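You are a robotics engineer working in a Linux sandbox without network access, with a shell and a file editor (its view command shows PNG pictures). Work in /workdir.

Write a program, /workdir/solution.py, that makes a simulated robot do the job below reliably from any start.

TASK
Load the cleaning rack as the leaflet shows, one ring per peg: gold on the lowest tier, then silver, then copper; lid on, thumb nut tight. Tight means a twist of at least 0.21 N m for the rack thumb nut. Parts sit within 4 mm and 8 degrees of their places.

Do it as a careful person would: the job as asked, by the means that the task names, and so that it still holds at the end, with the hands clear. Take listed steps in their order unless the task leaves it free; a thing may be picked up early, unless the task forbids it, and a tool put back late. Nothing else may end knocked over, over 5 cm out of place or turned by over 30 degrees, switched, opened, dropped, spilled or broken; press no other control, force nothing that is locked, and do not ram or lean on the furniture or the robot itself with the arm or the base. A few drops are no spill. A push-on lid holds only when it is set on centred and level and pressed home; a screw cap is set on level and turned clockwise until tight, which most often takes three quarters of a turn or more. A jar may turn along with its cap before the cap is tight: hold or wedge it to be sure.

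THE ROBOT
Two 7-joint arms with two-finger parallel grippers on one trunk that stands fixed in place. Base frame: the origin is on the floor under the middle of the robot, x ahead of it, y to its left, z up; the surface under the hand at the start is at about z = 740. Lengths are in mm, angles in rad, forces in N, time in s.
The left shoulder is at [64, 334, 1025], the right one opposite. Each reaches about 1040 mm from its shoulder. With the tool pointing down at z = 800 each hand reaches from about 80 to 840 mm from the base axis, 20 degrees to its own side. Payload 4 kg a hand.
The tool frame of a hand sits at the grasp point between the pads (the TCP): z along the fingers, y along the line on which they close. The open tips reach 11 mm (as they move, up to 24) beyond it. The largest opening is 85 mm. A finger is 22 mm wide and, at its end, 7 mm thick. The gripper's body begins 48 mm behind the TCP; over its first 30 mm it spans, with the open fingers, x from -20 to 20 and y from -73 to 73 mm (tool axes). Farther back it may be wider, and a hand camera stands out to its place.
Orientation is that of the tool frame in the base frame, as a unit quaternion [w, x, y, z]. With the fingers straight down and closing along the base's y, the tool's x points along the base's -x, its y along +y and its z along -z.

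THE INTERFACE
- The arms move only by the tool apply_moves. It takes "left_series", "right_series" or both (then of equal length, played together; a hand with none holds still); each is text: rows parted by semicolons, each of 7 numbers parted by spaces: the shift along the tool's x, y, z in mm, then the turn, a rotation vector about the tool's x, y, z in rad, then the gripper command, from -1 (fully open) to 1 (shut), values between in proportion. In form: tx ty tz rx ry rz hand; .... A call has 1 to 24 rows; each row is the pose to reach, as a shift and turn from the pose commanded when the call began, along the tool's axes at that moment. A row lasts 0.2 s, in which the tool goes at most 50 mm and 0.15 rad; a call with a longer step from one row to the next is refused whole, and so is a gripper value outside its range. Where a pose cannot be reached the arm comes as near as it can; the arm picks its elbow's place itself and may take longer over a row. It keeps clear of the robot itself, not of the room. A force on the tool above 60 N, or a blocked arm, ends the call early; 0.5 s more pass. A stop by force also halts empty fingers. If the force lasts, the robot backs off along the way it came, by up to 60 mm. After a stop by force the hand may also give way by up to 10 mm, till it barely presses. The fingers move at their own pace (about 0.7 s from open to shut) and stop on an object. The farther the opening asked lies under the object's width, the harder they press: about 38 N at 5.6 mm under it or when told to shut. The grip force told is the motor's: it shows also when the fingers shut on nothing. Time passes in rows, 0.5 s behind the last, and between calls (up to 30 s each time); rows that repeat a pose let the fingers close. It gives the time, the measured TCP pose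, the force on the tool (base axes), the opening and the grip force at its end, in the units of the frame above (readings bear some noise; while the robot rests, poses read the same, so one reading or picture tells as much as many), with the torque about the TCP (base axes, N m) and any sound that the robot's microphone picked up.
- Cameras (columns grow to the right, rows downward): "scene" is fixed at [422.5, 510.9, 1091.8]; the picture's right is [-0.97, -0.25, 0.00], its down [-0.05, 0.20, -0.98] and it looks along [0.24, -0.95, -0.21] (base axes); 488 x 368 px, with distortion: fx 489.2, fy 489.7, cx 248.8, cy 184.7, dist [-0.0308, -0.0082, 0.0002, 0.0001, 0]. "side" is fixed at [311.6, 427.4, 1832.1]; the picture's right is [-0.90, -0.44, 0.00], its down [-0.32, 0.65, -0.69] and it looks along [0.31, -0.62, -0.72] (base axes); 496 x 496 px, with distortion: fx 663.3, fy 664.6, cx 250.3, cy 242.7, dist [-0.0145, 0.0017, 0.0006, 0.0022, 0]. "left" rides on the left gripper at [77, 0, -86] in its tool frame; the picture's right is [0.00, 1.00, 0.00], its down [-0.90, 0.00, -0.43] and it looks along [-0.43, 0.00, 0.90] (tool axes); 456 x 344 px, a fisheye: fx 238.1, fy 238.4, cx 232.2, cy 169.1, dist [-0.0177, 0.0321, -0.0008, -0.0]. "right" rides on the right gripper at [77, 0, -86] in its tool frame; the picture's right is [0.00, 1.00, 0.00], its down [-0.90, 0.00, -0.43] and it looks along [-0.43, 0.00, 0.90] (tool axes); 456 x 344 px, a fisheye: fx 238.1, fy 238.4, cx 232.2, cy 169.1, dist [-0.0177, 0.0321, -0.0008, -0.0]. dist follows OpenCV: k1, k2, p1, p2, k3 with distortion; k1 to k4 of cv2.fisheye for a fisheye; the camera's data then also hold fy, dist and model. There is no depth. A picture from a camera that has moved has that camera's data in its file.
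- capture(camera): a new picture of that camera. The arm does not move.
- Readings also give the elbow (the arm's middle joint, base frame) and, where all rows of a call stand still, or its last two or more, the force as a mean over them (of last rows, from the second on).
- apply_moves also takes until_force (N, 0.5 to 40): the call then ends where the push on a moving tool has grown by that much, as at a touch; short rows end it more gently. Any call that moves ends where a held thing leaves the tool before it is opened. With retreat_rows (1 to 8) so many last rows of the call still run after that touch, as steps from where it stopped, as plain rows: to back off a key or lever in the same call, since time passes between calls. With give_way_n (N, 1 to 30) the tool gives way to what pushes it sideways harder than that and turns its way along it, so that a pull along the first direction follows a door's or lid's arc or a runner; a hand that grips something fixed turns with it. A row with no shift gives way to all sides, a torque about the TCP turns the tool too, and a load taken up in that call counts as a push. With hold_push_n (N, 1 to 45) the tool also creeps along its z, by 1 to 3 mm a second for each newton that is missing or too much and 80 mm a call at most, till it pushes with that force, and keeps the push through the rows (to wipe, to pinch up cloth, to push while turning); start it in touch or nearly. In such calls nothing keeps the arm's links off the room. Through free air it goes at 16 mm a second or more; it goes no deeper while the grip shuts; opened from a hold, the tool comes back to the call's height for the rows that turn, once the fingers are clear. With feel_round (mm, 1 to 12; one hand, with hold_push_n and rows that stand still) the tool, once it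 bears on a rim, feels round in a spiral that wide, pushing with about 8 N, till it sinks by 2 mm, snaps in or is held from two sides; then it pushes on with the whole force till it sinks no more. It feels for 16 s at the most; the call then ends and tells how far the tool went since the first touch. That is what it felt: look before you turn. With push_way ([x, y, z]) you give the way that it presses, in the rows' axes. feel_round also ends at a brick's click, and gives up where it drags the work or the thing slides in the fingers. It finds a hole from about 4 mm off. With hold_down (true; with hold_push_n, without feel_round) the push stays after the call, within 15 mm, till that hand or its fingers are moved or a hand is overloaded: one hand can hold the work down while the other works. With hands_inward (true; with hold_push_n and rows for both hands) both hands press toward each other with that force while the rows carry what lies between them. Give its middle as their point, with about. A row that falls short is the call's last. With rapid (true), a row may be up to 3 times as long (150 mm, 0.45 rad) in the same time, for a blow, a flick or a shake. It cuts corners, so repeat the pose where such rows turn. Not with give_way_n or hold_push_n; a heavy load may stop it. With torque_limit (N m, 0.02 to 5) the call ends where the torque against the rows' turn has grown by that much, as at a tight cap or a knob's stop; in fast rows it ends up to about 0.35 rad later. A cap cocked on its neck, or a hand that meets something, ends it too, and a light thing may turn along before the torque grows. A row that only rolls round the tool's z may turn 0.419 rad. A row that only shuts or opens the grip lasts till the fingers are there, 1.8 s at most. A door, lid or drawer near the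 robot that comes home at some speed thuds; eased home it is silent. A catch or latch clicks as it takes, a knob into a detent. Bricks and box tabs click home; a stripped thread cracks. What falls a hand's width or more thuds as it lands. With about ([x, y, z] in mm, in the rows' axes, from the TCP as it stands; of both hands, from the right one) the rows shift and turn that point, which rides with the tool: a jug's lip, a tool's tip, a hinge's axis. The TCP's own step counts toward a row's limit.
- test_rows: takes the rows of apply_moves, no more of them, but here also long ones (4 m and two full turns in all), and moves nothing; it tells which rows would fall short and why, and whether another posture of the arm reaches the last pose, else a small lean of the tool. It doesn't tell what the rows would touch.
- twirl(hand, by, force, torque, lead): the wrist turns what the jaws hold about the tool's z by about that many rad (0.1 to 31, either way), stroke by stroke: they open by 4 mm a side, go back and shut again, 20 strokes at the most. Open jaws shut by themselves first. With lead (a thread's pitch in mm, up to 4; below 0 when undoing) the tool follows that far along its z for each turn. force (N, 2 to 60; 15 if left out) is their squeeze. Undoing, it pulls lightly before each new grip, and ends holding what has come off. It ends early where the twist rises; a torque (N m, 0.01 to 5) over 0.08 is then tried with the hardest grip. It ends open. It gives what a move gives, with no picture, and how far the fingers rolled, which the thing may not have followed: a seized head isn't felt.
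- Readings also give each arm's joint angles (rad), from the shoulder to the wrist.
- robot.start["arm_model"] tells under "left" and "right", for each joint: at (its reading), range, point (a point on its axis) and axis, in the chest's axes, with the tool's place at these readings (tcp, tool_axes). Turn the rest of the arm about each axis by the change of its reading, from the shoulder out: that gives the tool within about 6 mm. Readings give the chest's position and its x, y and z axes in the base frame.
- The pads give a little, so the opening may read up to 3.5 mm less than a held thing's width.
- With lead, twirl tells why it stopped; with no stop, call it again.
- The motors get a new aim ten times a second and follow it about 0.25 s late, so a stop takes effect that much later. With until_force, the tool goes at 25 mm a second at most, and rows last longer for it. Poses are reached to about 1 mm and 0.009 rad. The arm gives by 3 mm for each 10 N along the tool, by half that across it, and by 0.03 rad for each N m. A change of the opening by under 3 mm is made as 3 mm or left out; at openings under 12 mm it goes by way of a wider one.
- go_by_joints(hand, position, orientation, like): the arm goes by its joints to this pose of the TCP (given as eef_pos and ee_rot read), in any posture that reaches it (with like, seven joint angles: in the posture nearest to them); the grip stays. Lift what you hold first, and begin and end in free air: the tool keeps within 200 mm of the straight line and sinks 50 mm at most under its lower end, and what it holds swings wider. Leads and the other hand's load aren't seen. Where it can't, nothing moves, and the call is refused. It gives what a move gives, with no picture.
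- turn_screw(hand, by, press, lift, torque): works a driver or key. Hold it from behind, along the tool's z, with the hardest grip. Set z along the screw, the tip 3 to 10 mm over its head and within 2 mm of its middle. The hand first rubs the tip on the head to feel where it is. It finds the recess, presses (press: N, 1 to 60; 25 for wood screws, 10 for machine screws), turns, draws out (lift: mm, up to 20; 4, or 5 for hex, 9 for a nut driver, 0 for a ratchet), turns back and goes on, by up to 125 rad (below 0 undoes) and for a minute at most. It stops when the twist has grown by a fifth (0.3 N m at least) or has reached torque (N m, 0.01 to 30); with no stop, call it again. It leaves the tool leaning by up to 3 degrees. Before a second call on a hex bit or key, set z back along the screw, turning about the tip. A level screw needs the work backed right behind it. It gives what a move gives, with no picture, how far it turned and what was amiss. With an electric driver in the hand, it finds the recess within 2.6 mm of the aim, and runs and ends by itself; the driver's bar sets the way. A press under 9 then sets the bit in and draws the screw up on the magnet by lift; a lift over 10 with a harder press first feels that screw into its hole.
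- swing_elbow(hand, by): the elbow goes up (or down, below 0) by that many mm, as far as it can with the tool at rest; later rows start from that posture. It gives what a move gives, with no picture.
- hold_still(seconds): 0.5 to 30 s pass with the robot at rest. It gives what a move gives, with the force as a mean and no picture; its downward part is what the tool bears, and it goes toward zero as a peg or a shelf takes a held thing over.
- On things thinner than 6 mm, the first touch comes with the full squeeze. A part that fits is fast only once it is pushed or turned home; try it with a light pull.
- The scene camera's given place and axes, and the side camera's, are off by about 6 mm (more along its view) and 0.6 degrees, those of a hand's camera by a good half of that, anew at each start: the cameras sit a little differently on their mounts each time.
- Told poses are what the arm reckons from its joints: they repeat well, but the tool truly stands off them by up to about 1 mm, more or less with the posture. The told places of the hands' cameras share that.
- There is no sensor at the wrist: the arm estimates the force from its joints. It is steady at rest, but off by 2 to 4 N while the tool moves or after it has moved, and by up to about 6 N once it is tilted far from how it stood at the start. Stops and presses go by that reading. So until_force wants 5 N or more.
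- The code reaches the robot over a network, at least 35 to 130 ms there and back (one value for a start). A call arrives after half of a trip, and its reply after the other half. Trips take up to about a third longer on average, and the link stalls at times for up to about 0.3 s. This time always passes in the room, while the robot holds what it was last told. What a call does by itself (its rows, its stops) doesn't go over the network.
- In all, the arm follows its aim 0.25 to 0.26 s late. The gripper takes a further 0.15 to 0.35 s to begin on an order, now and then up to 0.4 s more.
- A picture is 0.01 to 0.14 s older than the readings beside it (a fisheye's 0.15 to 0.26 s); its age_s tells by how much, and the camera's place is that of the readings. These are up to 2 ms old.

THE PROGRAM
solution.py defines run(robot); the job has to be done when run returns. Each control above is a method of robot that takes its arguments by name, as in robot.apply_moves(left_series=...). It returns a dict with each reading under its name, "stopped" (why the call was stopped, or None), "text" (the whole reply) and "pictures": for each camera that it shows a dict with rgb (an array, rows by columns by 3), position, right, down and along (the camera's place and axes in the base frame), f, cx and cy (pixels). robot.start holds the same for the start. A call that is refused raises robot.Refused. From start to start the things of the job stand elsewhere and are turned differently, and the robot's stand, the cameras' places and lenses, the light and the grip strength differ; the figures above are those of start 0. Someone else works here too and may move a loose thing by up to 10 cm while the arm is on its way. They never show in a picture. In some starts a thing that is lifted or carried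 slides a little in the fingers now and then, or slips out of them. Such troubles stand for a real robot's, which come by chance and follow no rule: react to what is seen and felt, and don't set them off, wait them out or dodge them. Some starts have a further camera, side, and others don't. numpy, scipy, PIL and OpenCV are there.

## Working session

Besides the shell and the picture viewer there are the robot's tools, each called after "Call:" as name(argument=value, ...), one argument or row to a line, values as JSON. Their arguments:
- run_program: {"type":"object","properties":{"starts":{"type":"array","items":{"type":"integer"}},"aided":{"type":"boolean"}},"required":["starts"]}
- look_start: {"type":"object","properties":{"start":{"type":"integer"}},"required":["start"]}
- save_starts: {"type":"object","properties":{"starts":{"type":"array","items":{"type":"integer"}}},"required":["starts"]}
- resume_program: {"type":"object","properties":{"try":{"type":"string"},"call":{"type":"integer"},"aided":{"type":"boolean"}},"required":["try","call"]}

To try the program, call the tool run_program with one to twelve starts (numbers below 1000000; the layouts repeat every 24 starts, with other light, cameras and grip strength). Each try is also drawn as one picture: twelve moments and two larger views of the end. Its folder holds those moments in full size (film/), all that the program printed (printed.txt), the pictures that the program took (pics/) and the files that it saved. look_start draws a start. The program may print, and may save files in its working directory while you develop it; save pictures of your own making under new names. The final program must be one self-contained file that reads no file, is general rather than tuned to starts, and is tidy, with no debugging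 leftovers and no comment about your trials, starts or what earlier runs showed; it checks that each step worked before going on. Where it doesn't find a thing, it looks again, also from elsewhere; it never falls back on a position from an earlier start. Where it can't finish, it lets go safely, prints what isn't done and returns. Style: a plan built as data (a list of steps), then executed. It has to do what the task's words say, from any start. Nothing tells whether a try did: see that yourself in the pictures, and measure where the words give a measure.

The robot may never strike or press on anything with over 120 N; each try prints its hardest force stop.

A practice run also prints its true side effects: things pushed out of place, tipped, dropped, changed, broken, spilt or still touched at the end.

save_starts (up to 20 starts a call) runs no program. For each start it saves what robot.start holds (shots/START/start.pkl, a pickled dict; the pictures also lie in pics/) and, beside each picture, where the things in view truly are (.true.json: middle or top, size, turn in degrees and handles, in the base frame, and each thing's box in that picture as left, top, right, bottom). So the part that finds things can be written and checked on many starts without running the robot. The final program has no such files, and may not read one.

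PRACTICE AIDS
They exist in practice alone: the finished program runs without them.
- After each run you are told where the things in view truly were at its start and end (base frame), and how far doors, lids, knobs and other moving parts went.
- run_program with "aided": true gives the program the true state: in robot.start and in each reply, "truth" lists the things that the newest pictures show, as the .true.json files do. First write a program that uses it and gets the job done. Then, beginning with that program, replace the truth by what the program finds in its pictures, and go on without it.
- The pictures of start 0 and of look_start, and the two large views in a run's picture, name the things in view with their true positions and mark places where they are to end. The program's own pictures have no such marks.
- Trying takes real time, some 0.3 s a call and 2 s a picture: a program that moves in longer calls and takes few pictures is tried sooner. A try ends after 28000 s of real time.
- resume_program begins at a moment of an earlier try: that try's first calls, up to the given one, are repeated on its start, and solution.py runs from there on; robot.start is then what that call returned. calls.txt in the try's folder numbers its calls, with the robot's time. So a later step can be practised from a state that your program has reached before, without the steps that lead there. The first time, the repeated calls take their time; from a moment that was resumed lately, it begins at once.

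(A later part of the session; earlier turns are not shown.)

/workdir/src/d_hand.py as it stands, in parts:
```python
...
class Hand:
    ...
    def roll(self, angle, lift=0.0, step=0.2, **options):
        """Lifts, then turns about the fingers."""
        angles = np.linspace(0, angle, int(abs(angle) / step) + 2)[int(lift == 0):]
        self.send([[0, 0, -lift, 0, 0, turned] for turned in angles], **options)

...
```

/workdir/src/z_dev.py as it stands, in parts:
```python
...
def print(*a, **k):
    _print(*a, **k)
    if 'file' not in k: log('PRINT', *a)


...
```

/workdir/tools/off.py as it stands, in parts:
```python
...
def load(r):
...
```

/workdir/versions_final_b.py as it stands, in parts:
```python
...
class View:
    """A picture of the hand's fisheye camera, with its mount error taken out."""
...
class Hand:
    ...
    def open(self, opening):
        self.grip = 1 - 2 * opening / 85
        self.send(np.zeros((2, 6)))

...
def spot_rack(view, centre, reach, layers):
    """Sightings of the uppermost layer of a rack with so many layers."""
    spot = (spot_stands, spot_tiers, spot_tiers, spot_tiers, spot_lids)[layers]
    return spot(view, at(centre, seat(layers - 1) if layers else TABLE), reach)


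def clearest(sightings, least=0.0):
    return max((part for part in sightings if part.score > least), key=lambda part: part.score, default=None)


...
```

```bash
cd /workdir && for r in 064_start209062 064_start976964; do echo == $r; ls runs/$r | head -20; cat runs/$r/printed.txt; done; cat src/d_hand.py
```

```text
== 064_start209062
calls.txt
film
film.png
pics
printed.txt
solution.py
camera calibrated: not yet (the tier is not where it was)
The rack is loaded and the nut took 0.28 N m.
== 064_start976964
calls.txt
film
film.png
pics
printed.txt
solution.py
tier 1 on the rod: not yet (no loose tier can be taken)
The rack is loaded and the nut took 0.31 N m.


class Setback(Exception):
    """Something did not go as meant."""


def pose_of(reply, side):
    return (np.array(reply[f'{side}_eef_pos'], float),
            Rotation.from_quat(np.roll(reply[f'{side}_ee_rot'], -1)).as_matrix())


def line(start, end, step):
    """Poses from start to end that are close enough together to be rows."""
    shift, twist = end[0] - start[0], turn_between(start[1], end[1])
    count = max(1, int(np.ceil(max(np.linalg.norm(shift) / step, np.linalg.norm(twist) / 0.12))))
    return [(start[0] + shift * k / count, start[1] @ turn(twist * k / count)) for k in range(1, count + 1)]


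def series(rows):
    return '; '.join(' '.join(f'{value:.4f}' for value in row) for row in rows)


def radial(point):
    return bearing(point - SHOULDER)


def within_reach(place, axes):
    return 255 < np.linalg.norm(place - WRIST * axes[:, 2] - SHOULDER) < 728


def lowest_corner(width):
    """The lowest point of a leaning hand's fingertips, in tool axes."""
    return np.array([-11.0, 0.0, tip_reach(width)])


def clearance(place, axes, opening, things):
    """Least gap between the hand at this pose and upright cylinders, each (middle, radius, top)."""
    half, tip = opening / 2, tip_reach(opening)
    boxes = np.array([[(-11, half, tip - 20), (11, half + 10, tip)], [(-11, half, -48), (11, half + 16, tip - 20)],
                      [(-19, half, -48), (19, half + 27, tip - 42)], [(-20, 0, -90), (20, 66, -48)],
                      [(-42, 0, -WRIST), (42, 44, -78)], [(0, 0, -120), (100, 25, -72)]])
    points = np.vstack([at(middle, z) + share * radius * spoke(np.arange(0, 360, 15.0))
                        for middle, radius, top in things for share in (0.5, 1) for z in np.arange(top, TABLE, -8)])
    local = (points - place) @ axes
    local[:, 1] = np.abs(local[:, 1])
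    gaps = np.maximum(boxes[:, 0] - local[:, None], local[:, None] - boxes[:, 1])
    return (np.linalg.norm(gaps.clip(0), axis=2) + gaps.max(axis=2).clip(None, 0)).min()


class Hand:
    """The right hand, moved in the base frame."""

    def __init__(self, robot):
        self.robot, self.mount, self.grip = robot, np.zeros(6), 0.0
        self.note(robot.start)

    def note(self, reply):
        self.place, self.axes = pose_of(reply, 'right')
        self.opening, self.joints = reply['right_gripper_width'], np.array(reply['right_joint angles'])
        self.twist, self.weight = reply['right_moment'][2], -reply['right_contact_force'][2]
        self.stopped = reply['stopped']

    def send(self, rows, **options):
        self.note(self.robot.apply_moves(right_series=series([*row, self.grip] for row in rows), **options))

    def miss(self, place, axes):
        return np.linalg.norm(place - self.place) + 100 * np.linalg.norm(turn_between(self.axes, axes))

    def follow(self, *poses, step=40.0, **options):
        """Goes in straight lines through the poses, until something stops it."""
        path = [(self.place, self.axes)]
        for pose in poses:
            path += line(path[-1], pose, step)
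        for first in range(1, len(path), 24):
            batch = path[first:first + 24]
            rows = [[*self.axes.T @ (place - self.place), *turn_between(self.axes, axes)] for place, axes in batch]
            self.send(rows, **options)
            if self.stopped or self.miss(*batch[-1]) > 12:
                return

    def go(self, *poses, **options):
        """Follows the poses and comes to rest at the last, which has to be reached."""
        self.follow(*poses, poses[-1], **options)
        if not self.stopped and 3 < self.miss(*poses[-1]) < 25:
            self.follow(poses[-1], poses[-1], **options)
        if self.stopped or self.miss(*poses[-1]) > 5:
            raise Setback(self.stopped or 'the arm fell short')

    def rise(self):
        if self.place[2] < CRUISE - 3:
            self.go((at(self.place, CRUISE), self.axes))

    def travel(self, place, axes):
        """Up, across above everything, and gently down."""
        self.rise()
        if self.is_wound():
            self.unwind()
        self.go((at(place, max(place[2], CRUISE)), axes))
        if place[2] < CRUISE - 1:
            self.go((place, axes), step=15, until_force=12)

    def lower(self, depth, step, force, shift=(0, 0)):
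        """Steps aside by the shift, then sinks until it touches; tells whether it went the whole depth."""
        start, axes = self.place + at(shift, 0), self.axes
        self.follow((start, axes), (start, axes), (start - depth * UP, axes), step=step, until_force=force)
        return self.place[2] < start[2] - depth + 2

    def open(self, opening):
        self.grip = 1 - 2 * opening / 85
        self.send(np.zeros((2, 6)))

    def roll(self, angle, lift=0.0, step=0.2, **options):
        """Lifts, then turns about the fingers."""
        angles = np.linspace(0, angle, int(abs(angle) / step) + 2)[int(lift == 0):]
        self.send([[0, 0, -lift, 0, 0, turned] for turned in angles], **options)

    def is_wound(self):
        flipped = self.joints[5] < -0.5 and abs(self.joints[4]) > 1.0
        return flipped or np.abs(self.joints[[2, 4, 6]]).max() > 1.8

    def unwind(self):
        """Takes up the plain posture; a flipped wrist is first brought round by a steep lean and a high elbow."""
        plain = dict(hand='right', position=HOME.tolist(), like=[0.0, 0.3, 0.0, 1.8, 0.0, 0.6, 0.0],
                     orientation=np.roll(Rotation.from_matrix(attitude(0, 25)).as_quat(), 1).tolist())
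        self.follow((HOME, self.axes))
        try:
            self.note(self.robot.go_by_joints(**plain))
        except self.robot.Refused:
            self.follow((HOME, attitude(0, 60)))
            self.note(self.robot.swing_elbow(hand='right', by=400))
            self.note(self.robot.go_by_joints(**plain))

    def look(self):
        return View(self.robot.capture(camera='right')['pictures']['right'], self.opening, self.mount)

    def look_from(self, point, heading, lean, height=None):
        """A picture from straight above the point, with the hand at cruising height unless a camera height is given."""
        axes = attitude(heading, lean)
        place = at(point, height or 0.0) - axes @ CAMERA
        self.travel(place if height else at(place, CRUISE), axes)
        return self.look()
```

View /workdir/start0/pics/000_scene.png

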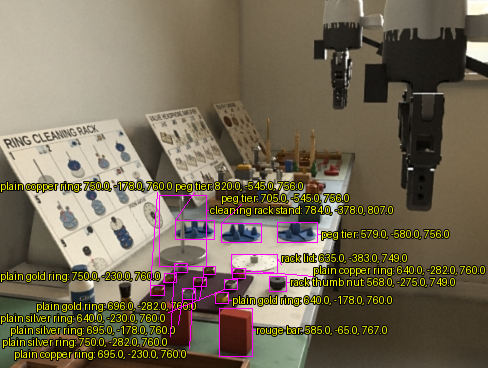

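```bash
cd /workdir && cat tools/pics.py; ls tools; ls runs/064_start209062/pics | wc -l; ls runs/064_start209062/pics | head -6; cut -c1-170 runs/064_start209062/calls.txt | head -20; wc -l runs/064_start209062/calls.txt; ls runs/064_start209062/film
```

```text
"""pics.py RUN from_call to_call : right-camera pictures of an untraced run"""
import sys,glob,cv2,json,numpy as np
r='runs/'+sys.argv[1]; a,b=int(sys.argv[2]),int(sys.argv[3])
caps=[(int(l.split()[0]),l.split()[1]) for l in open(r+'/calls.txt') if 'capture' in l]
F=sorted(glob.glob(r+'/pics/*_right.png'))[1:]
ims=[]
for (c,t),f in zip(caps,F):
    if a<=c<=b:
        im=cv2.imread(f); j=json.load(open(f[:-3]+'json')); cv2.putText(im,'%d %ss %s'%(c,t,np.round(j['position']).astype(int)),(5,335),0,0.55,(0,255,255),2); ims.append(cv2.resize(im,None,fx=.7,fy=.7,interpolation=cv2.INTER_AREA))
while len(ims)%4: ims.append(ims[0]*0)
cv2.imwrite('view/m.png',np.vstack([np.hstack(ims[i:i+4]) for i in range(0,len(ims),4)]))
around.sh
base.py
build.py
cam.py
ed.py
ex1.py
ex2.py
ex3.py
ex4.py
ex4_lib.py
ex5.py
ex6.py
ex7.py
ex8.py
mont.py
mv.sh
off.py
pics.py
probe_press.py
probe_tight.py
probe_twirl.py
show.py
show.sh
summ.py
t1.py
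t10.py
t11.py
t12.py
t13.py
t14.py
t15.py
t16.py
t17.py
t18.py
t19.py
t2.py
t20.py
t21.py
t22.py
t23.py
t24.py
t25.py
t26.py
t27.py
t28.py
t29.py
t3.py
t30.py
t31.py
t32.py
t33.py
t34.py
t35.py
t4.py
t5.py
t6.py
t7.py
t8.py
t9.py
tg.sh
verdict.py
226
000_left.json
000_left.png
000_right.json
000_right.png
000_scene.json
000_scene.png
1 1.9 s apply_moves
2 3.5 s apply_moves
3 12.6 s go_by_joints
4 14.7 s apply_moves
5 14.8 s capture
6 18.6 s apply_moves
7 18.6 s capture
8 21.2 s apply_moves
9 21.3 s capture
10 24.0 s apply_moves
11 24.0 s capture
12 26.3 s apply_moves
13 26.3 s capture
14 28.8 s apply_moves
15 28.8 s capture
16 31.1 s apply_moves
17 32.1 s apply_moves
18 32.1 s capture
19 33.1 s apply_moves
20 34.5 s apply_moves
493 runs/064_start209062/calls.txt
00_0s.png
01_48s.png
02_77s.png
03_126s.png
04_158s.png
05_229s.png
06_292s.png
07_412s.png
08_519s.png
09_720s.png
10_845s.png
11_949s.png
```

```bash
cd /workdir && cat src/b_view.py src/c_spot.py
```

```text
class View:
    """A picture of the hand's fisheye camera, with its mount error taken out."""

    def __init__(self, picture, opening, mount):
        self.rgb = picture['rgb'].astype(np.float32)
        self.blue = self.rgb[..., 2] - self.rgb[..., 0]
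        self.grey = self.rgb.mean(2)
        self.focal = np.array([picture['f'], picture.get('fy', picture['f'])])
        self.middle = np.array([picture['cx'], picture['cy']])
        self.dist = np.r_[picture['dist'][3::-1], 1.0]
        self.told_place = np.array(picture['position'], float)
        u, _, vt = np.linalg.svd(np.array([picture[k] for k in ('right', 'down', 'along')]).T)
        self.told_axes = u @ vt
        self.remount(mount)
        self.clear = self._unhidden(opening)

    def remount(self, mount):
        self.mount, self.place = mount, self.told_place + self.told_axes @ mount[:3]
        self.axes = self.told_axes @ turn(mount[3:])
        return self

    def pixel(self, points):
        q = (np.asarray(points, float) - self.place) @ self.axes
        side = np.hypot(q[..., 0], q[..., 1]) + 1e-9
        angle = np.arctan2(side, q[..., 2])
        return q[..., :2] * (angle * np.polyval(self.dist, angle ** 2) / side)[..., None] * self.focal + self.middle

    def _unhidden(self, opening):
        """Mask of the pixels that neither the gripper nor the lens rim covers."""
        tool = self.told_axes @ np.array([[0, 1, 0], [-0.902, 0, -0.431], [-0.431, 0, 0.902]])
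        tcp = self.told_place - tool @ CAMERA
        half, tip = opening / 2, tip_reach(opening)
        hulls = [[(x, y, z) for x in (-20, 20) for y in (-30, 0, 30) for z in (-52, -100)]]
        for s in (-1, 1):
            hulls.append([(x, s * y, z) for x in (-11, 11) for y, z in
                          ((half, tip), (half + 8, tip), (half, tip - 40), (half + 15, tip - 40))])
            hulls.append([(x, s * y, z) for x in (-19, 19) for y, z in
                          ((half + 1, tip - 40), (half + 25, tip - 43), (6, -70), (62, -70))])
        hidden = np.zeros(self.grey.shape, np.uint8)
        for hull in hulls:
            cv2.fillConvexPoly(hidden, cv2.convexHull(self.pixel(tcp + np.array(hull) @ tool.T).astype(np.int32)), 1)
        rows, columns = np.indices(hidden.shape)
        hidden[np.hypot(columns - self.middle[0], rows - self.middle[1]) > 1.08 * self.focal[0]] = 1
        return 1.0 - cv2.dilate(hidden, np.ones((5, 5), np.uint8)).astype(np.float32)

    def sample(self, image, points):
        """Values of the image at a 2D array of points, and which of them are in sight."""
        uv = self.pixel(points).astype(np.float32)
        return (cv2.remap(image, uv, None, cv2.INTER_CUBIC, borderMode=cv2.BORDER_REPLICATE),
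                cv2.remap(self.clear, uv, None, cv2.INTER_LINEAR) > 0.99)

    def grain(self, point):
        """Size of a pixel at that point."""
        return np.linalg.norm(point - self.place) / self.focal[0]

    def slant(self, point):
        """The line of sight through the point, per unit of height."""
        return (point - self.place) / (point[2] - self.place[2])


def level_grid(centre, half, step):
    line = np.arange(-half, half + step / 2, step)
    x, y = np.meshgrid(line, line)
    return np.asarray(centre) + np.stack([x, y, np.zeros_like(x)], -1)


def find_circles(view, image, centre, reach, radii, count=1):
    """Level circles near the centre, best first, as (middle, share of the outline that is an edge)."""
    step = min(0.8 * view.grain(centre), max(radii) / 8)
    grid = level_grid(centre, reach + max(radii) + 3 * step, step)
    plan, seen = view.sample(image, grid)
    plan = cv2.GaussianBlur(plan, (0, 0), 0.8)
    gx, gy = (np.atleast_3d(cv2.Sobel(plan, -1, *way, scale=1 / 8)) for way in ((1, 0), (0, 1)))
    seen = cv2.erode(seen.astype(np.float32), np.ones((3, 3)))
    weight = seen / ((gx * gx + gy * gy).mean(2) + 1.5 ** 2)
    offsets = level_grid(np.zeros(3), (int(max(radii) / step) + 2) * step, step)
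    distance, angle = np.hypot(offsets[..., 0], offsets[..., 1]), np.arctan2(offsets[..., 1], offsets[..., 0])
    band = sum(np.exp(-((distance - r) / step) ** 2) / r for r in radii).astype(np.float32)
    band /= band.sum()

    def gather(field, kernel):
        return cv2.filter2D(field, -1, kernel.astype(np.float32), borderType=cv2.BORDER_CONSTANT)

    score = (gather((gx * gx - gy * gy).mean(2) * weight, band * np.cos(2 * angle))
             + gather((2 * gx * gy).mean(2) * weight, band * np.sin(2 * angle))) / np.maximum(gather(seen, band), 0.6)
    score[np.hypot(grid[..., 0] - centre[0], grid[..., 1] - centre[1]) > reach] = -1
    found = []
    for _ in range(count):
        best = np.unravel_index(score.argmax(), score.shape)
        found.append((grid[best], float(score[best])))
        cv2.circle(score, best[::-1], int(1.5 * max(radii) / step), -1, -1)
    return found


def fit_circle(view, image, centre, radii, reach=2.0):
    """Refines a level circle; gives its middle, how much larger it is, and the share of the outline that fits."""
    grain = view.grain(centre)
    ways = spoke(np.arange(0.0, 360.0, 4.0))
    terms = np.c_[ways[:, :2], np.ones(len(ways))]
    grown = 0.0
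    for window in (max(reach, 2 * grain), 2 * grain, 1.5 * grain):
        offsets = np.linspace(-window, window, 33)
        strength, seen = 0.0, True
        for radius in radii:
            points = centre + (radius + grown + offsets)[None, :, None] * ways[:, None]
            (outer, a), (inner, b) = (view.sample(image, points + s * grain * ways[:, None]) for s in (0.6, -0.6))
            strength = strength + np.linalg.norm(np.atleast_3d(outer - inner), axis=2)
            seen = seen & (a & b).all(1)
        peak = strength.argmax(1)
        good = seen & (peak > 0) & (peak < len(offsets) - 1) & (strength.max(1) > 4)
        if good.sum() < 12:
            return centre, grown, 0.0
        trust = good * np.sqrt(np.minimum(strength.max(1) / np.median(strength.max(1)[good]), 1.5))
        miss = offsets[peak]
        for scale in (4.0, 2.0, 1.0, 0.7, 0.5, 0.5):
            w = trust / np.sqrt(1 + (miss / (scale * grain)) ** 4)
            shift = np.linalg.lstsq(np.r_[terms * w[:, None], 0.1 * np.eye(3)], np.r_[offsets[peak] * w, 0, 0, 0], None)[0]
            miss = offsets[peak] - terms @ shift
        centre, grown = centre + at(shift, 0), grown + shift[2]
    return centre, grown, float((good & (np.abs(miss) < 0.6 * grain)).sum() / max(seen.sum(), 0.5 * len(ways)))


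def standing_out(view, image, spots, surroundings, rank):
    """For each row of spots, the share that is brighter than the surrounding point of that rank."""
    value, seen = view.sample(image, spots)
    lead = (value - np.sort([view.sample(image, points)[0] for points in surroundings], 0)[rank]).clip(0)
    return (lead / (lead + 6) * seen).sum(1) / np.maximum(seen.sum(1), seen.shape[1] / 2)


def peg_bearing(view, centre):
    """Bearing of a peg on the tier's plate, by its drain holes, its ribs and its pegs' light tips."""
    angles, thirds, blur = np.arange(0.0, 120.0, 0.5), np.array([0, 120, 240]), 1.2 * view.grain(centre)
    ways = spoke(np.arange(0, 360, 45))
    holes = np.stack([centre + radius * spoke(angles + angle) for radius, angle in TIER_HOLES], 1)
    pegs = centre + PEG_ORBIT * spoke(angles[:, None] + thirds)
    tips, along = pegs + (PEG_HEIGHT - PLATE) * UP, angles[:, None] + np.repeat(thirds + 60, 12)
    ribs = centre + UP + np.tile(np.linspace(14, 42, 12), 3)[:, None] * spoke(along)
    score = (standing_out(view, -view.blue, holes, [holes + (2 + blur) * way for way in ways], -2)
             + 0.7 * standing_out(view, view.grey, ribs, [ribs + (1.2 + blur) * spoke(along + a) for a in (-90, 90)], -1)
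             + 0.3 * standing_out(view, view.grey, tips, [pegs + 6 * (UP + way) for way in ways], 4))
    offsets = wrap(angles - angles[score.argmax()], 120)
    near = np.maximum(score - 0.7 * score.max(), 0) * (np.abs(offsets) < 4)
    return angles[score.argmax()] + near @ offsets / (near.sum() + 1e-9)


def colours(view, centre, inner, outer):
    """Colours of a level band round the centre; a single black one if it is hidden."""
    values, seen = view.sample(view.rgb, centre + np.linspace(inner, outer, 6)[:, None, None] * spoke(np.arange(0, 360, 6.0)))
    return values[seen].clip(0) if seen.mean() > 0.25 else np.zeros((1, 3))


def tint(view, centre, inner, outer):
    return np.median(colours(view, centre, inner, outer), 0)


def blueness(view, centre, inner, outer, percentile=75):
    band = colours(view, centre, inner, outer) + 1
    return np.percentile(np.log(band[:, 2] / band[:, 0]), percentile)


def ridge(view, centre, inner, outer):
    """Share of a level band that stands out both from what lies inside it and from what lies round it."""
    radii = (inner + outer) / 2 + np.array([-1, 0, 1]) * (0.62 * (outer - inner) + 1.3 * view.grain(centre))
    (inside, band, around), seen = view.sample(view.rgb, centre + radii[:, None, None] * spoke(np.arange(0, 360, 6.0)))
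    contrast = np.sqrt(((band - inside) * (band - around)).sum(1).clip(0))[seen.all(0)]
    return float((contrast / (contrast + 8)).sum() / max(len(contrast), 36))


@dataclass(eq=False)
class Part:
    kind: str
    place: np.ndarray  # middle of the underside
    score: float
    slant: np.ndarray  # line of sight
    higher: float = 0.0  # how much higher than its place its apparent size puts it
    turn: float = 0.0  # bearing of a peg, or of an inner hole of the lid
    metal: str = None

    def at_height(self, z):
        return self.place + self.slant * (z - self.place[2])


def discs(view, image, kind, centre, rise, reach, radii, count=1):
    """Parts near the centre that show a level circle of that size so far above their underside."""
    found = []
    for guess, edge in find_circles(view, image, centre + rise * UP, reach, radii, count if reach > 2 * max(radii) else 1):
        if edge > 0.25:
            middle, grown, share = fit_circle(view, image, guess, radii)
            score = edge * share * np.exp(-(grown / max(2.0, 3 * view.grain(middle) * (kind == 'ring'))) ** 2)
            higher = grown / (np.mean(radii) + grown) * (view.place[2] - middle[2])
            found.append(Part(kind, middle - rise * UP, score, view.slant(middle), higher))
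    return [part for part in found if part.score > 0.1]


def spot_stands(view, centre, reach):
    return [stand for stand in discs(view, view.rgb, 'stand', centre, BASE_HEIGHT - 0.5, reach, [BASE_RADIUS - 0.8], 6)
            if blueness(view, stand.place + BASE_HEIGHT * UP, 12, 42) < BLUE]


def spot_tiers(view, centre, reach):
    return [replace(tier, turn=peg_bearing(view, tier.place + PLATE * UP))
            for tier in discs(view, view.blue, 'tier', centre, PLATE / 2, reach, [TIER_RADIUS], 4)
            if blueness(view, tier.place + PLATE * UP, 12, 42) > BLUE]


def spot_nuts(view, centre, reach):
    found = []
    for nut in discs(view, view.rgb, 'nut', centre, NUT_HEIGHT - 1, reach, [NUT_RADIUS], 12):
        face, around = (tint(view, nut.place + (NUT_HEIGHT - 1) * UP, *band) for band in ((6, 12), (19, 23)))
        if face.max() < 1.5 * face.min() and face.sum() < 0.65 * around.sum():
            found.append(replace(nut, higher=nut.higher + 1))
    return found


def metal_at(view, top):
    """A ring's metal, judged by the half of its top that is least washed out by glare."""
    band = colours(view, top, *RING_FACE) + 1
    warmth = band[:, 0] / band[:, 2]
    red, green, blue = np.median(band[warmth >= np.median(warmth)], 0)
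    return 'silver' if red - blue < 0.33 * red else 'gold' if green - blue > 0.52 * (red - blue) else 'copper'


def spot_rings(view, centre, reach):
    found, rise = [], RING_HEIGHT - 0.5
    for ring in discs(view, view.rgb, 'ring', centre, rise, reach, [RING_BORE, RING_RADIUS], 14):
        top = ring.place + rise * UP
        if blueness(view, top, *RING_FACE, 50) < 0.53:
            ring.score *= 0.45 + 0.55 * ridge(view, top, RING_BORE, RING_RADIUS)
            found.append(replace(ring, metal=metal_at(view, top)))
    return found


def spot_lids(view, centre, reach):
    """Finds the lid by its holes and its bore, as its white rim may not stand out from the bench."""
    step = 0.7 * view.grain(centre)
    grid = level_grid(centre + PLATE * UP, reach + TIER_RADIUS, step)
    plan, seen = view.sample(view.grey, grid)
    dots = cv2.morphologyEx(plan, cv2.MORPH_BLACKHAT, np.ones((2 * int(3.5 / step) + 1,) * 2, np.uint8))
    seen = cv2.erode(seen.astype(np.float32), np.ones((5, 5)))
    dots = cv2.GaussianBlur(np.clip(dots - 4, 0, None) / (dots + 20), (0, 0), 0.7 / step) * seen
    edge = int(LID_HOLES[-1][0] / step) + 1
    span = len(grid) - 2 * edge

    def gather(field, angle, inward=0.0):
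        corners = (np.round((radius - inward) * spoke(angle + hole)[:2] / step).astype(int) + edge
                   for radius, hole in LID_HOLES)
        return sum(field[row:row + span, column:column + span] for column, row in corners)

    angles = np.arange(0, 60, 2.5)
    scores = np.stack([(gather(dots, a) - gather(dots, a, 6.0)) / np.maximum(gather(seen, a), 12) for a in angles])
    hub = view.sample(view.grey, grid + (LID_HEIGHT - PLATE) * UP)[0]
    bore = cv2.morphologyEx(hub, cv2.MORPH_BLACKHAT, np.ones((2 * int(7 / step) + 1,) * 2, np.uint8))
    scores += 0.3 * np.clip(cv2.GaussianBlur(bore, (0, 0), 1.5 / step) / 70 - 1.2, 0, 1)[edge:edge + span, edge:edge + span]
    best, row, column = np.unravel_index(scores.argmax(), scores.shape)
    middle, angle = grid[row + edge, column + edge], angles[best]
    for _ in range(3):
        terms, misses = [np.diag([0.05, 0.05, 0.05, 2.0])], [np.zeros(4)]
        for radius, hole in LID_HOLES:
            offsets = grid[row:row + 2 * edge, column:column + 2 * edge] - middle - radius * spoke(angle + hole)
            weight = dots[row:row + 2 * edge, column:column + 2 * edge] ** 2 * (np.linalg.norm(offsets, axis=2) < 3.5)
            trust = np.sqrt(weight.max())
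            outward, onward = spoke(angle + hole + np.array([0, 90]))[:, :2]
            terms.append(trust * np.c_[np.eye(2), np.radians(radius) * onward, radius * outward])
            misses.append(trust * np.tensordot(weight, offsets, 2)[:2] / (weight.sum() + 1e-9))
        shift = np.linalg.lstsq(np.vstack(terms), np.concatenate(misses), None)[0]
        middle, angle = middle + at(shift, 0), angle + shift[2]
    higher = shift[3] * (view.place[2] - middle[2]) + PLATE / 2
    lid = Part('lid', middle - PLATE * UP, float(scores.max()), view.slant(middle), higher, angle)
    return [lid] if lid.score > 0.3 else []
```

```bash
cd /workdir && cat > tools/yaws.py <<'EOF'
"""yaws.py RUN x y : top layer and its turn in every picture near the rack"""
import sys,glob,cv2,json,numpy as np
sys.path.insert(0,'/workdir')
import versions_final_b as S
r='runs/'+sys.argv[1]
caps=[(int(l.split()[0]),l.split()[1]) for l in open(r+'/calls.txt') if 'capture' in l]
F=sorted(glob.glob(r+'/pics/*_right.png'))[1:]
for (c,t),f in zip(caps,F):
    j=json.load(open(f[:-3]+'json')); j['rgb']=cv2.imread(f)[...,::-1]
    v=S.View(j,40,np.zeros(6))
    p=v.place
    lean=np.degrees(np.arccos(-v.told_axes[2,2]))
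    if abs(lean-13.5)>2.5 or p[2]<1000: continue
    out=[]
    for L,least in ((4,.45),(3,.35),(2,.35),(1,.35),(0,.25)):
        s=S.clearest(S.spot_rack(v,p,20,L),least)
        if s: out.append((L,s.place.round(1).tolist(),round(float(s.turn),1),round(float(s.score),2))); break
    print(c,t,p.round(),round(lean),out)
EOF
python3 tools/yaws.py 064_start209062; echo; python3 tools/yaws.py 064_start976964
```

```text
28 50.1 [ 772. -344. 1044.] 14 [(0, [771.5, -345.6, 740.0], 0.0, 0.52)]
83 140.4 [ 770. -345. 1045.] 14 [(0, [772.0, -344.3, 740.0], 0.0, 0.44)]
85 142.4 [ 768. -345. 1061.] 15 []
88 148.0 [ 767. -346. 1027.] 14 []
94 165.2 [ 770. -346. 1045.] 13 [(1, [771.2, -345.0, 752.0], 119.0, 0.9)]
105 183.2 [ 770. -345. 1044.] 14 [(1, [771.9, -345.3, 752.0], 119.0, 0.91)]
113 201.0 [ 771. -347. 1045.] 14 [(1, [771.9, -344.5, 752.0], 119.0, 0.89)]
124 219.1 [ 770. -346. 1045.] 13 [(1, [771.5, -345.8, 752.0], 118.9, 0.86)]
132 237.3 [ 771. -347. 1045.] 14 [(1, [771.5, -345.4, 752.0], 118.9, 0.83)]
144 262.6 [ 770. -346. 1045.] 14 [(1, [770.3, -344.2, 752.0], 118.6, 0.76)]
155 282.9 [ 770. -344. 1044.] 14 [(1, [770.5, -343.2, 752.0], 118.7, 0.79)]
163 300.9 [ 769. -344. 1044.] 13 [(1, [770.7, -343.4, 752.0], 118.7, 0.71)]
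174 320.1 [ 770. -344. 1043.] 14 [(1, [770.2, -343.5, 752.0], 118.8, 0.7)]
176 322.0 [ 766. -348. 1062.] 15 []
179 329.1 [ 765. -347. 1014.] 15 []
185 359.0 [ 770. -345. 1046.] 14 [(2, [769.6, -338.7, 783.0], 117.4, 0.9)]
187 360.1 [ 768. -339. 1045.] 14 [(2, [769.8, -338.5, 783.0], 117.6, 0.91)]
198 378.3 [ 769. -340. 1044.] 13 [(2, [770.0, -338.8, 783.0], 117.5, 0.9)]
206 394.8 [ 769. -339. 1045.] 13 [(2, [769.1, -338.1, 783.0], 117.5, 0.9)]
217 414.9 [ 768. -338. 1044.] 14 [(2, [769.7, -338.6, 783.0], 117.5, 0.9)]
225 431.4 [ 768. -341. 1044.] 13 [(2, [769.3, -339.5, 783.0], 117.8, 0.81)]
239 463.3 [ 768. -341. 1045.] 14 [(2, [769.6, -338.4, 783.0], 117.1, 0.88)]
250 482.7 [ 768. -340. 1045.] 13 [(2, [769.8, -337.9, 783.0], 117.0, 0.9)]
258 499.1 [ 769. -340. 1045.] 14 [(2, [769.7, -338.5, 783.0], 116.8, 0.84)]
269 519.0 [ 769. -341. 1044.] 14 [(2, [769.1, -337.7, 783.0], 116.9, 0.86)]
271 520.9 [ 767. -341. 1060.] 14 []
274 528.2 [ 766. -341. 1014.] 14 []
279 537.6 [ 769. -340. 1045.] 13 [(3, [770.4, -338.5, 814.0], 116.5, 0.82)]
290 557.0 [ 769. -340. 1044.] 13 [(3, [770.3, -338.9, 814.0], 116.5, 0.87)]
298 572.1 [ 769. -340. 1044.] 13 [(3, [769.8, -339.2, 814.0], 116.6, 0.83)]
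309 591.9 [ 768. -341. 1045.] 13 [(3, [770.3, -338.5, 814.0], 116.7, 0.89)]
317 606.8 [ 770. -339. 1044.] 14 [(3, [770.3, -338.7, 814.0], 116.5, 0.84)]
329 629.3 [ 770. -340. 1046.] 14 [(3, [770.6, -338.4, 814.0], 116.5, 0.84)]
340 648.4 [ 771. -340. 1045.] 14 [(3, [770.4, -338.4, 814.0], 116.3, 0.79)]
348 663.3 [ 770. -340. 1045.] 14 [(3, [770.1, -337.8, 814.0], 116.5, 0.78)]
359 684.4 [ 769. -340. 1044.] 14 [(3, [771.0, -337.6, 814.0], 116.3, 0.56)]
361 686.2 [ 766. -339. 1060.] 14 []
364 692.2 [ 766. -340. 1019.] 14 []
369 701.2 [ 770. -339. 1045.] 13 [(4, [770.1, -339.4, 845.0], 56.3, 0.72)]
380 720.4 [ 739. -340. 1045.] 13 [(4, [741.8, -338.2, 845.0], 56.8, 0.72)]
391 740.2 [ 741. -340. 1045.] 13 [(4, [742.1, -337.6, 845.0], 56.9, 0.75)]
393 742.1 [ 738. -338. 1061.] 14 []
403 765.4 [ 741. -339. 1046.] 13 [(4, [742.1, -337.7, 845.0], 56.8, 0.74)]
491 946.4 [ 742. -339. 1045.] 14 [(4, [742.6, -337.3, 845.0], 55.2, 0.68)]

70 133.6 [ 769. -448. 1044.] 14 [(0, [776.9, -445.4, 740.0], 0.0, 0.26)]
84 151.3 [ 771. -449. 1045.] 14 [(0, [776.8, -445.8, 740.0], 0.0, 0.28)]
95 169.6 [ 771. -448. 1044.] 13 [(0, [776.1, -443.3, 740.0], 0.0, 0.29)]
97 171.6 [ 767. -447. 1060.] 15 []
104 191.0 [ 770. -448. 1045.] 13 [(1, [776.3, -446.0, 752.0], 111.2, 0.65)]
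115 209.4 [ 770. -449. 1044.] 13 [(1, [776.0, -446.7, 752.0], 110.9, 0.62)]
123 228.1 [ 770. -448. 1044.] 14 [(1, [774.8, -445.1, 752.0], 111.2, 0.51)]
134 247.6 [ 770. -449. 1044.] 14 [(1, [776.1, -445.6, 752.0], 111.1, 0.62)]
142 265.6 [ 770. -447. 1046.] 13 [(1, [776.3, -445.0, 752.0], 111.0, 0.59)]
154 291.8 [ 770. -447. 1044.] 14 [(1, [772.6, -446.5, 752.0], 110.9, 0.56)]
165 310.6 [ 767. -448. 1044.] 14 [(1, [772.2, -448.2, 752.0], 110.7, 0.57)]
173 328.7 [ 766. -451. 1044.] 14 [(1, [772.5, -446.9, 752.0], 110.6, 0.51)]
184 347.8 [ 766. -449. 1046.] 13 [(1, [772.6, -447.3, 752.0], 110.8, 0.49)]
186 349.8 [ 763. -450. 1060.] 15 []
189 357.6 [ 763. -448. 1016.] 15 []
195 386.4 [ 766. -450. 1045.] 13 [(2, [770.2, -443.9, 783.0], 109.7, 0.6)]
206 404.9 [ 765. -446. 1044.] 14 [(2, [770.4, -445.1, 783.0], 109.7, 0.57)]
214 421.5 [ 765. -447. 1044.] 13 [(2, [770.6, -443.4, 783.0], 109.7, 0.59)]
225 440.5 [ 765. -445. 1044.] 13 [(2, [770.3, -444.8, 783.0], 109.7, 0.57)]
233 457.3 [ 764. -448. 1043.] 13 [(2, [770.4, -444.2, 783.0], 109.9, 0.57)]
245 481.7 [ 765. -446. 1044.] 13 [(2, [769.7, -444.8, 783.0], 110.2, 0.51)]
256 500.6 [ 764. -448. 1043.] 13 [(2, [769.9, -445.1, 783.0], 110.5, 0.56)]
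264 517.1 [ 764. -447. 1045.] 13 [(2, [769.4, -443.8, 783.0], 110.5, 0.55)]
275 537.2 [ 765. -444. 1043.] 14 [(2, [768.8, -441.6, 783.0], 110.3, 0.43)]
277 539.2 [ 761. -447. 1062.] 15 []
284 554.6 [ 765. -446. 1044.] 13 [(3, [770.6, -443.9, 814.0], 110.4, 0.52)]
295 575.1 [ 765. -445. 1044.] 13 [(3, [770.2, -443.8, 814.0], 110.4, 0.42)]
303 590.3 [ 765. -446. 1044.] 13 [(3, [770.2, -443.9, 814.0], 110.5, 0.44)]
314 610.3 [ 765. -445. 1044.] 14 [(3, [770.3, -444.5, 814.0], 110.5, 0.47)]
322 625.7 [ 765. -446. 1044.] 14 [(3, [770.2, -444.4, 814.0], 110.3, 0.4)]
336 651.3 [ 765. -447. 1045.] 13 [(3, [770.4, -445.0, 814.0], 109.8, 0.43)]
347 671.3 [ 765. -447. 1045.] 13 [(3, [770.9, -443.9, 814.0], 110.3, 0.41)]
355 686.5 [ 765. -446. 1044.] 13 [(3, [771.1, -444.3, 814.0], 110.0, 0.36)]
366 706.2 [ 764. -446. 1045.] 13 []
368 708.2 [ 762. -446. 1061.] 14 []
376 723.2 [ 766. -446. 1044.] 14 [(4, [770.5, -444.7, 845.0], 51.8, 0.57)]
387 742.8 [ 735. -443. 1045.] 14 [(4, [741.5, -441.7, 845.0], 51.1, 0.56)]
398 763.0 [ 737. -443. 1045.] 13 [(4, [741.4, -441.0, 845.0], 51.2, 0.55)]
400 764.9 [ 732. -442. 1060.] 15 []
410 786.8 [ 736. -443. 1045.] 13 [(4, [742.1, -442.2, 845.0], 50.9, 0.5)]
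494 967.5 [ 736. -444. 1045.] 13 [(4, [741.9, -442.7, 845.0], 49.9, 0.54)]
```

```bash
cd /workdir && sed -n 172,187p runs/064_start209062/calls.txt; echo; sed -n 184,196p runs/064_start976964/calls.txt; python3 tools/pics.py 064_start209062 172 187; cat tools/build.py; cat tools/verdict.py | head -40
```

```text
172 317.4 s apply_moves
173 320.0 s apply_moves
174 320.1 s capture
175 322.0 s apply_moves
176 322.0 s capture
177 324.3 s apply_moves
178 329.1 s apply_moves
179 329.1 s capture
180 352.2 s apply_moves
181 354.0 s apply_moves
182 356.2 s apply_moves
183 357.1 s apply_moves
184 358.9 s apply_moves
185 359.0 s capture
186 360.1 s apply_moves
187 360.1 s capture

184 347.8 s capture
185 349.7 s apply_moves
186 349.8 s capture
187 352.2 s apply_moves
188 357.5 s apply_moves
189 357.6 s capture
190 379.8 s apply_moves
191 381.8 s apply_moves
192 383.5 s apply_moves
193 384.5 s apply_moves
194 386.3 s apply_moves
195 386.4 s capture
196 388.5 s apply_moves
"""build.py [final] | build.py resume RUN 'goal' """
import sys,glob,pickle,os
src=''.join(open(f).read() for f in sorted(glob.glob('/workdir/src/[a-y]_*.py')))
mode=sys.argv[1] if len(sys.argv)>1 else 'dev'
if mode!='final': src+=open('/workdir/src/z_dev.py').read()
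if mode=='resume':
    f=open(f'/workdir/runs/{sys.argv[2]}/states.pkl','rb')
    while True:
        st=pickle.load(f)
        if st[0]==sys.argv[3]: break
    print('call',st[1])
    src+=f'''
def RESUME(job):
    goal, calls, state, job.hand.mount, job.hand.grip = pickle.loads({pickle.dumps(st)!r})
    for k, v in state.items():
        setattr(job, k, [Part(**p) for p in v] if k == 'loose' else Part(**v) if isinstance(v, dict) else v)
    DEV['calls'] = calls
    del PLAN[:[s.goal for s in PLAN].index(goal)]
    if {bool(os.environ.get('LOOK'))}: job.inspect()
    {'_plant(job, goal.split()[0], %s)' % os.environ['PLANT'] if os.environ.get('PLANT') else ''}
'''
if os.environ.get('UNTIL') and mode!='final': src+='del PLAN[[s.goal for s in PLAN].index(%r)+1:]\n'%os.environ['UNTIL']
if os.environ.get('ATT') and mode!='final': src+='ATTEMPTS = %s\n'%os.environ['ATT']
if os.environ.get('SHOVE') and mode!='final': src+='PLAN.insert(4, Step("shove", _shove, None, (%s)))\n'%os.environ['SHOVE']
if os.environ.get('DROP') and mode!='final': src+='DROP = dict(%s)\n'%os.environ['DROP']
open('/workdir/solution.py','w').write(src); compile(src,'solution.py','exec'); print(mode,len(src.splitlines()),'lines')
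"""verdict from the end truth in a run folder's reply text"""
```

View /workdir/view/m.png

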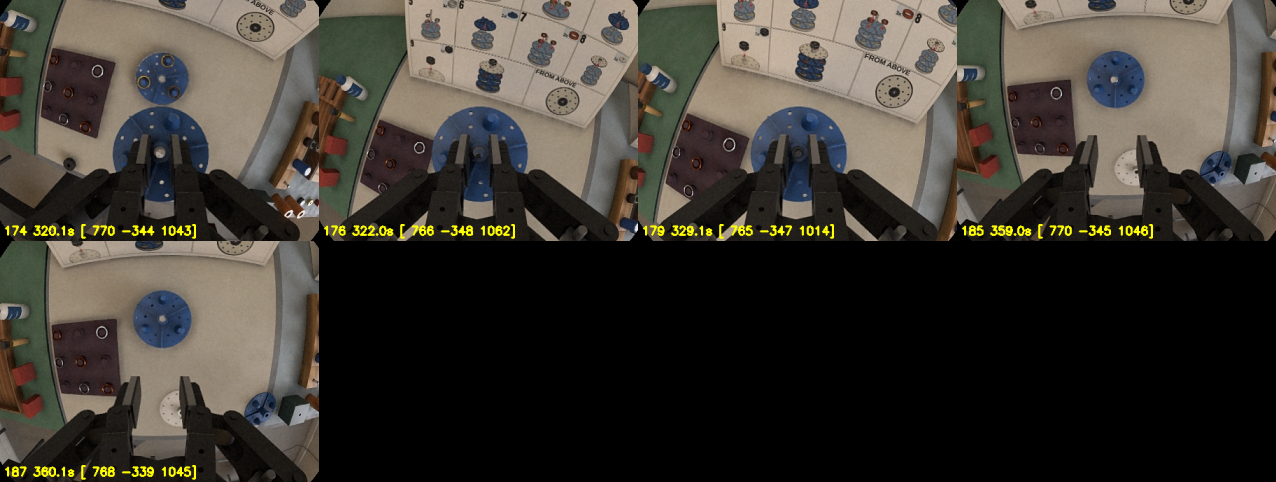

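```bash
cd /workdir && cat > solution.py <<'EOF'
import numpy as np
from scipy.spatial.transform import Rotation
def show(r, tag):
    print(tag, r['right_eef_pos'], r['right_contact_force'], r['stopped'])
    for t in r.get('truth') or []:
        if any(k in t['name'] for k in ('stand', 'tier')) and 'rack' in t['name'] or 'peg tier' in t['name']:
            print('   ', t['name'], t['centre'], t['foot_top_z'], t['yaw'], t['tilt'])
def run(robot):
    r = robot.capture(camera='scene'); show(r, 'before')
    axes = Rotation.from_quat(np.roll(r['right_ee_rot'], -1)).as_matrix()
    r = robot.apply_moves(right_series='0 0 0 0 0 0 1; 0 0 0 0 0 0 1', hold_push_n=8, feel_round=3, push_way=(axes.T @ [0, 0, -1.]).tolist())
    print(r['text'][-900:])
    r = robot.capture(camera='scene'); show(r, 'after')
EOF
```

```text
(no output)
```

Call:
resume_program(
  try="064_start209062",
  call=179,
  aided=true,
)

```text
start 209062: the program crashed; ended at 329 s after 1 calls; force stops 0; side effects: rr tier is still touched; picture: runs/069_start209062/film.png
truly, at the start (base frame, mm): cleaning rack stand middle [771.0, -348.0, 807.0], turned 54.0 degrees; peg tier middle [554.0, -510.0, 756.0], turned -104.0 degrees; plain gold ring middle [640.0, -128.0, 760.0], turned -90.0 degrees; plain gold ring middle [695.0, -232.0, 760.0], turned -90.0 degrees; plain gold ring middle [749.0, -181.0, 760.0], turned -86.0 degrees; peg tier middle [681.0, -508.0, 756.0], turned -80.0 degrees; plain silver ring middle [640.0, -180.0, 760.0], turned -90.0 degrees; plain silver ring middle [695.0, -127.0, 760.0], turned -85.0 degrees; plain silver ring middle [750.0, -232.0, 760.0], turned -90.0 degrees; peg tier middle [813.0, -520.0, 756.0], turned -35.0 degrees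; plain copper ring middle [640.0, -232.0, 760.0], turned -90.0 degrees; plain copper ring middle [695.0, -181.0, 760.0], turned -87.0 degrees; plain copper ring middle [750.0, -128.0, 760.0], turned -90.0 degrees; rack lid middle [585.0, -378.0, 749.0], turned 150.0 degrees; rack thumb nut middle [532.0, -201.0, 749.0], turned -17.0 degrees; transformer cover middle [565.0, -670.0, 766.0], turned -90.0 degrees
truly, at the end (base frame, mm): cleaning rack stand middle [770.0, -347.0, 807.0], turned 54.0 degrees; peg tier middle [566.0, -577.0, 756.0], turned -102.0 degrees; plain gold ring middle [753.0, -373.0, 759.0], turned -79.0 degrees; plain gold ring middle [754.0, -319.0, 759.0], turned -150.0 degrees; plain gold ring middle [801.0, -346.0, 759.0], turned 92.0 degrees; peg tier middle [770.0, -347.0, 875.0], turned -32.0 degrees; plain silver ring middle [640.0, -180.0, 760.0], turned -90.0 degrees; plain silver ring middle [695.0, -127.0, 760.0], turned -85.0 degrees; plain silver ring middle [750.0, -232.0, 760.0], turned -90.0 degrees; peg tier middle [770.0, -346.0, 767.0], turned -151.0 degrees; plain copper ring middle [640.0, -232.0, 760.0], turned -90.0 degrees; plain copper ring middle [695.0, -181.0, 760.0], turned -87.0 degrees; plain copper ring middle [750.0, -128.0, 760.0], turned -90.0 degrees; rack lid middle [585.0, -378.0, 749.0], turned 150.0 degrees; rack thumb nut middle [532.0, -201.0, 749.0], turned -17.0 degrees; rack leaflet middle [989.0, -345.0, 873.0], turned -90.0 degrees
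Traceback (most recent call last):
  File "solution.py", line 9, in run
    r = robot.capture(camera='scene'); show(r, 'before')
                                       ~~~~^^^^^^^^^^^^^
  File "solution.py", line 4, in show
    print(tag, r['right_eef_pos'], r['right_contact_force'], r['stopped'])
               ~^^^^^^^^^^^^^^^^^
KeyError: 'right_eef_pos'
```

```bash
cd /workdir && cp versions_final_b.py solution.py
```

```text
(no output)
```

```bash
cd /workdir && cat > solution.py <<'EOF'
import numpy as np
from scipy.spatial.transform import Rotation
def show(robot, tag):
    r = robot.capture(camera='scene')
    print(tag)
    for t in r.get('truth') or []:
        if 'rack stand' in t['name'] or 'peg tier' in t['name']:
            print('   ', t['name'], t['centre'], t['foot_top_z'], t['yaw'], t['tilt'])
def run(robot):
    r = robot.hold_still(seconds=0.5); print(r['right_eef_pos'], r['right_contact_force'], r['right_moment'])
    show(robot, 'before')
    axes = Rotation.from_quat(np.roll(r['right_ee_rot'], -1)).as_matrix()
    r = robot.apply_moves(right_series='0 0 0 0 0 0 1; 0 0 0 0 0 0 1', hold_push_n=8, feel_round=3, push_way=(axes.T @ [0, 0, -1.]).tolist())
    print(r['text'])
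    show(robot, 'after')
EOF
```

```text
(no output)
```

Call:
resume_program(
  try="064_start209062",
  call=179,
  aided=true,
)

```text
start 209062: the program ran to its end; ended at 353 s after 4 calls; force stops 0; side effects: rr tier is still touched; picture: runs/070_start209062/film.png
truly, at the start (base frame, mm): cleaning rack stand middle [771.0, -348.0, 807.0], turned 54.0 degrees; peg tier middle [554.0, -510.0, 756.0], turned -104.0 degrees; plain gold ring middle [640.0, -128.0, 760.0], turned -90.0 degrees; plain gold ring middle [695.0, -232.0, 760.0], turned -90.0 degrees; plain gold ring middle [749.0, -181.0, 760.0], turned -86.0 degrees; peg tier middle [681.0, -508.0, 756.0], turned -80.0 degrees; plain silver ring middle [640.0, -180.0, 760.0], turned -90.0 degrees; plain silver ring middle [695.0, -127.0, 760.0], turned -85.0 degrees; plain silver ring middle [750.0, -232.0, 760.0], turned -90.0 degrees; peg tier middle [813.0, -520.0, 756.0], turned -35.0 degrees; plain copper ring middle [640.0, -232.0, 760.0], turned -90.0 degrees; plain copper ring middle [695.0, -181.0, 760.0], turned -87.0 degrees; plain copper ring middle [750.0, -128.0, 760.0], turned -90.0 degrees; rack lid middle [585.0, -378.0, 749.0], turned 150.0 degrees; rack thumb nut middle [532.0, -201.0, 749.0], turned -17.0 degrees; transformer cover middle [565.0, -670.0, 766.0], turned -90.0 degrees
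truly, at the end (base frame, mm): cleaning rack stand middle [770.0, -348.0, 807.0], turned 60.0 degrees; peg tier middle [566.0, -577.0, 756.0], turned -102.0 degrees; plain gold ring middle [757.0, -376.0, 759.0], turned -73.0 degrees; plain gold ring middle [752.0, -322.0, 759.0], turned -144.0 degrees; plain gold ring middle [801.0, -345.0, 759.0], turned 99.0 degrees; peg tier middle [770.0, -348.0, 799.0], turned -34.0 degrees; plain silver ring middle [640.0, -180.0, 760.0], turned -90.0 degrees; plain silver ring middle [695.0, -127.0, 760.0], turned -85.0 degrees; plain silver ring middle [750.0, -232.0, 760.0], turned -90.0 degrees; peg tier middle [770.0, -348.0, 768.0], turned -145.0 degrees; plain copper ring middle [640.0, -232.0, 760.0], turned -90.0 degrees; plain copper ring middle [695.0, -181.0, 760.0], turned -87.0 degrees; plain copper ring middle [750.0, -128.0, 760.0], turned -90.0 degrees; rack lid middle [585.0, -378.0, 749.0], turned 150.0 degrees; rack thumb nut middle [532.0, -201.0, 749.0], turned -17.0 degrees; rack leaflet middle [989.0, -345.0, 873.0], turned -90.0 degrees
[761.5, -349.4, 894.6] [-4.5, 0.0, 2.2] [-0.13, 0.39, -0.16]
before
    cleaning rack stand [770.0, -347.0, 807.0] [740.0, 874.0] 54.0 0
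    peg tier [566.0, -577.0, 756.0] [740.0, 771.0] -102.0 0
    peg tier [770.0, -347.0, 871.0] [855.0, 887.0] -32.0 0
    peg tier [770.0, -346.0, 768.0] [752.0, 783.0] -151.0 0
clock: 353.4
left_eef_pos: [369.5, 280.0, 1030.3]
left_ee_rot: [0.0, 0.0, 1.0, 0.0]
left_contact_force: [0.9, 1.1, 0.0]
left_mean force: [0.31, -0.02, 1.62]
left_moment: [0.06, 0.1, 0.02]
left_gripper_width: 85.2
left_gripper_force: 0.1
left_joint angles: [0.243, 0.04, 0.093, 1.874, -0.003, 1.229, 2.991]
left_elbow: [78.1, 330.9, 1445.0]
right_eef_pos: [760.7, -349.9, 821.7]
right_ee_rot: [-0.04, 0.929, 0.125, 0.345]
right_contact_force: [-8.1, -6.2, 9.7]
right_mean force: [-3.72, -0.49, 7.72]
right_moment: [-0.25, 0.05, -0.11]
right_gripper_width: 16.0
right_gripper_force: 43.3
right_joint angles: [-0.307, 0.874, -0.276, 1.618, -1.374, 0.079, 1.815]
right_elbow: [365.1, -433.0, 1296.2]
right joints allow a turn about the tool's z of: [4.887, -3.84]
the right tool went since the first touch: [-0.9, -0.4, -0.2]
chest position: [-0.3, -0.1, 1024.7]
chest axes: [[1.0, 0.0, 0.0003], [0.0, 1.0, 0.0], [-0.0003, 0.0, 1.0]]
after
    cleaning rack stand [770.0, -348.0, 807.0] [740.0, 874.0] 60.0 0
    peg tier [566.0, -577.0, 756.0] [740.0, 771.0] -102.0 0
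    peg tier [770.0, -348.0, 799.0] [782.0, 815.0] -34.0 1
    peg tier [770.0, -348.0, 768.0] [752.0, 783.0] -145.0 0
```

```bash
cd /workdir && cp versions_final_b.py solution.py; cat runs/070_start209062/printed.txt
```

```text
[761.5, -349.4, 894.6] [-4.5, 0.0, 2.2] [-0.13, 0.39, -0.16]
before
    cleaning rack stand [770.0, -347.0, 807.0] [740.0, 874.0] 54.0 0
    peg tier [566.0, -577.0, 756.0] [740.0, 771.0] -102.0 0
    peg tier [770.0, -347.0, 871.0] [855.0, 887.0] -32.0 0
    peg tier [770.0, -346.0, 768.0] [752.0, 783.0] -151.0 0
clock: 353.4
left_eef_pos: [369.5, 280.0, 1030.3]
left_ee_rot: [0.0, 0.0, 1.0, 0.0]
left_contact_force: [0.9, 1.1, 0.0]
left_mean force: [0.31, -0.02, 1.62]
left_moment: [0.06, 0.1, 0.02]
left_gripper_width: 85.2
left_gripper_force: 0.1
left_joint angles: [0.243, 0.04, 0.093, 1.874, -0.003, 1.229, 2.991]
left_elbow: [78.1, 330.9, 1445.0]
right_eef_pos: [760.7, -349.9, 821.7]
right_ee_rot: [-0.04, 0.929, 0.125, 0.345]
right_contact_force: [-8.1, -6.2, 9.7]
right_mean force: [-3.72, -0.49, 7.72]
right_moment: [-0.25, 0.05, -0.11]
right_gripper_width: 16.0
right_gripper_force: 43.3
right_joint angles: [-0.307, 0.874, -0.276, 1.618, -1.374, 0.079, 1.815]
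right_elbow: [365.1, -433.0, 1296.2]
right joints allow a turn about the tool's z of: [4.887, -3.84]
the right tool went since the first touch: [-0.9, -0.4, -0.2]
chest position: [-0.3, -0.1, 1024.7]
chest axes: [[1.0, 0.0, 0.0003], [0.0, 1.0, 0.0], [-0.0003, 0.0, 1.0]]
after
    cleaning rack stand [770.0, -348.0, 807.0] [740.0, 874.0] 60.0 0
    peg tier [566.0, -577.0, 756.0] [740.0, 771.0] -102.0 0
    peg tier [770.0, -348.0, 799.0] [782.0, 815.0] -34.0 1
    peg tier [770.0, -348.0, 768.0] [752.0, 783.0] -145.0 0
```

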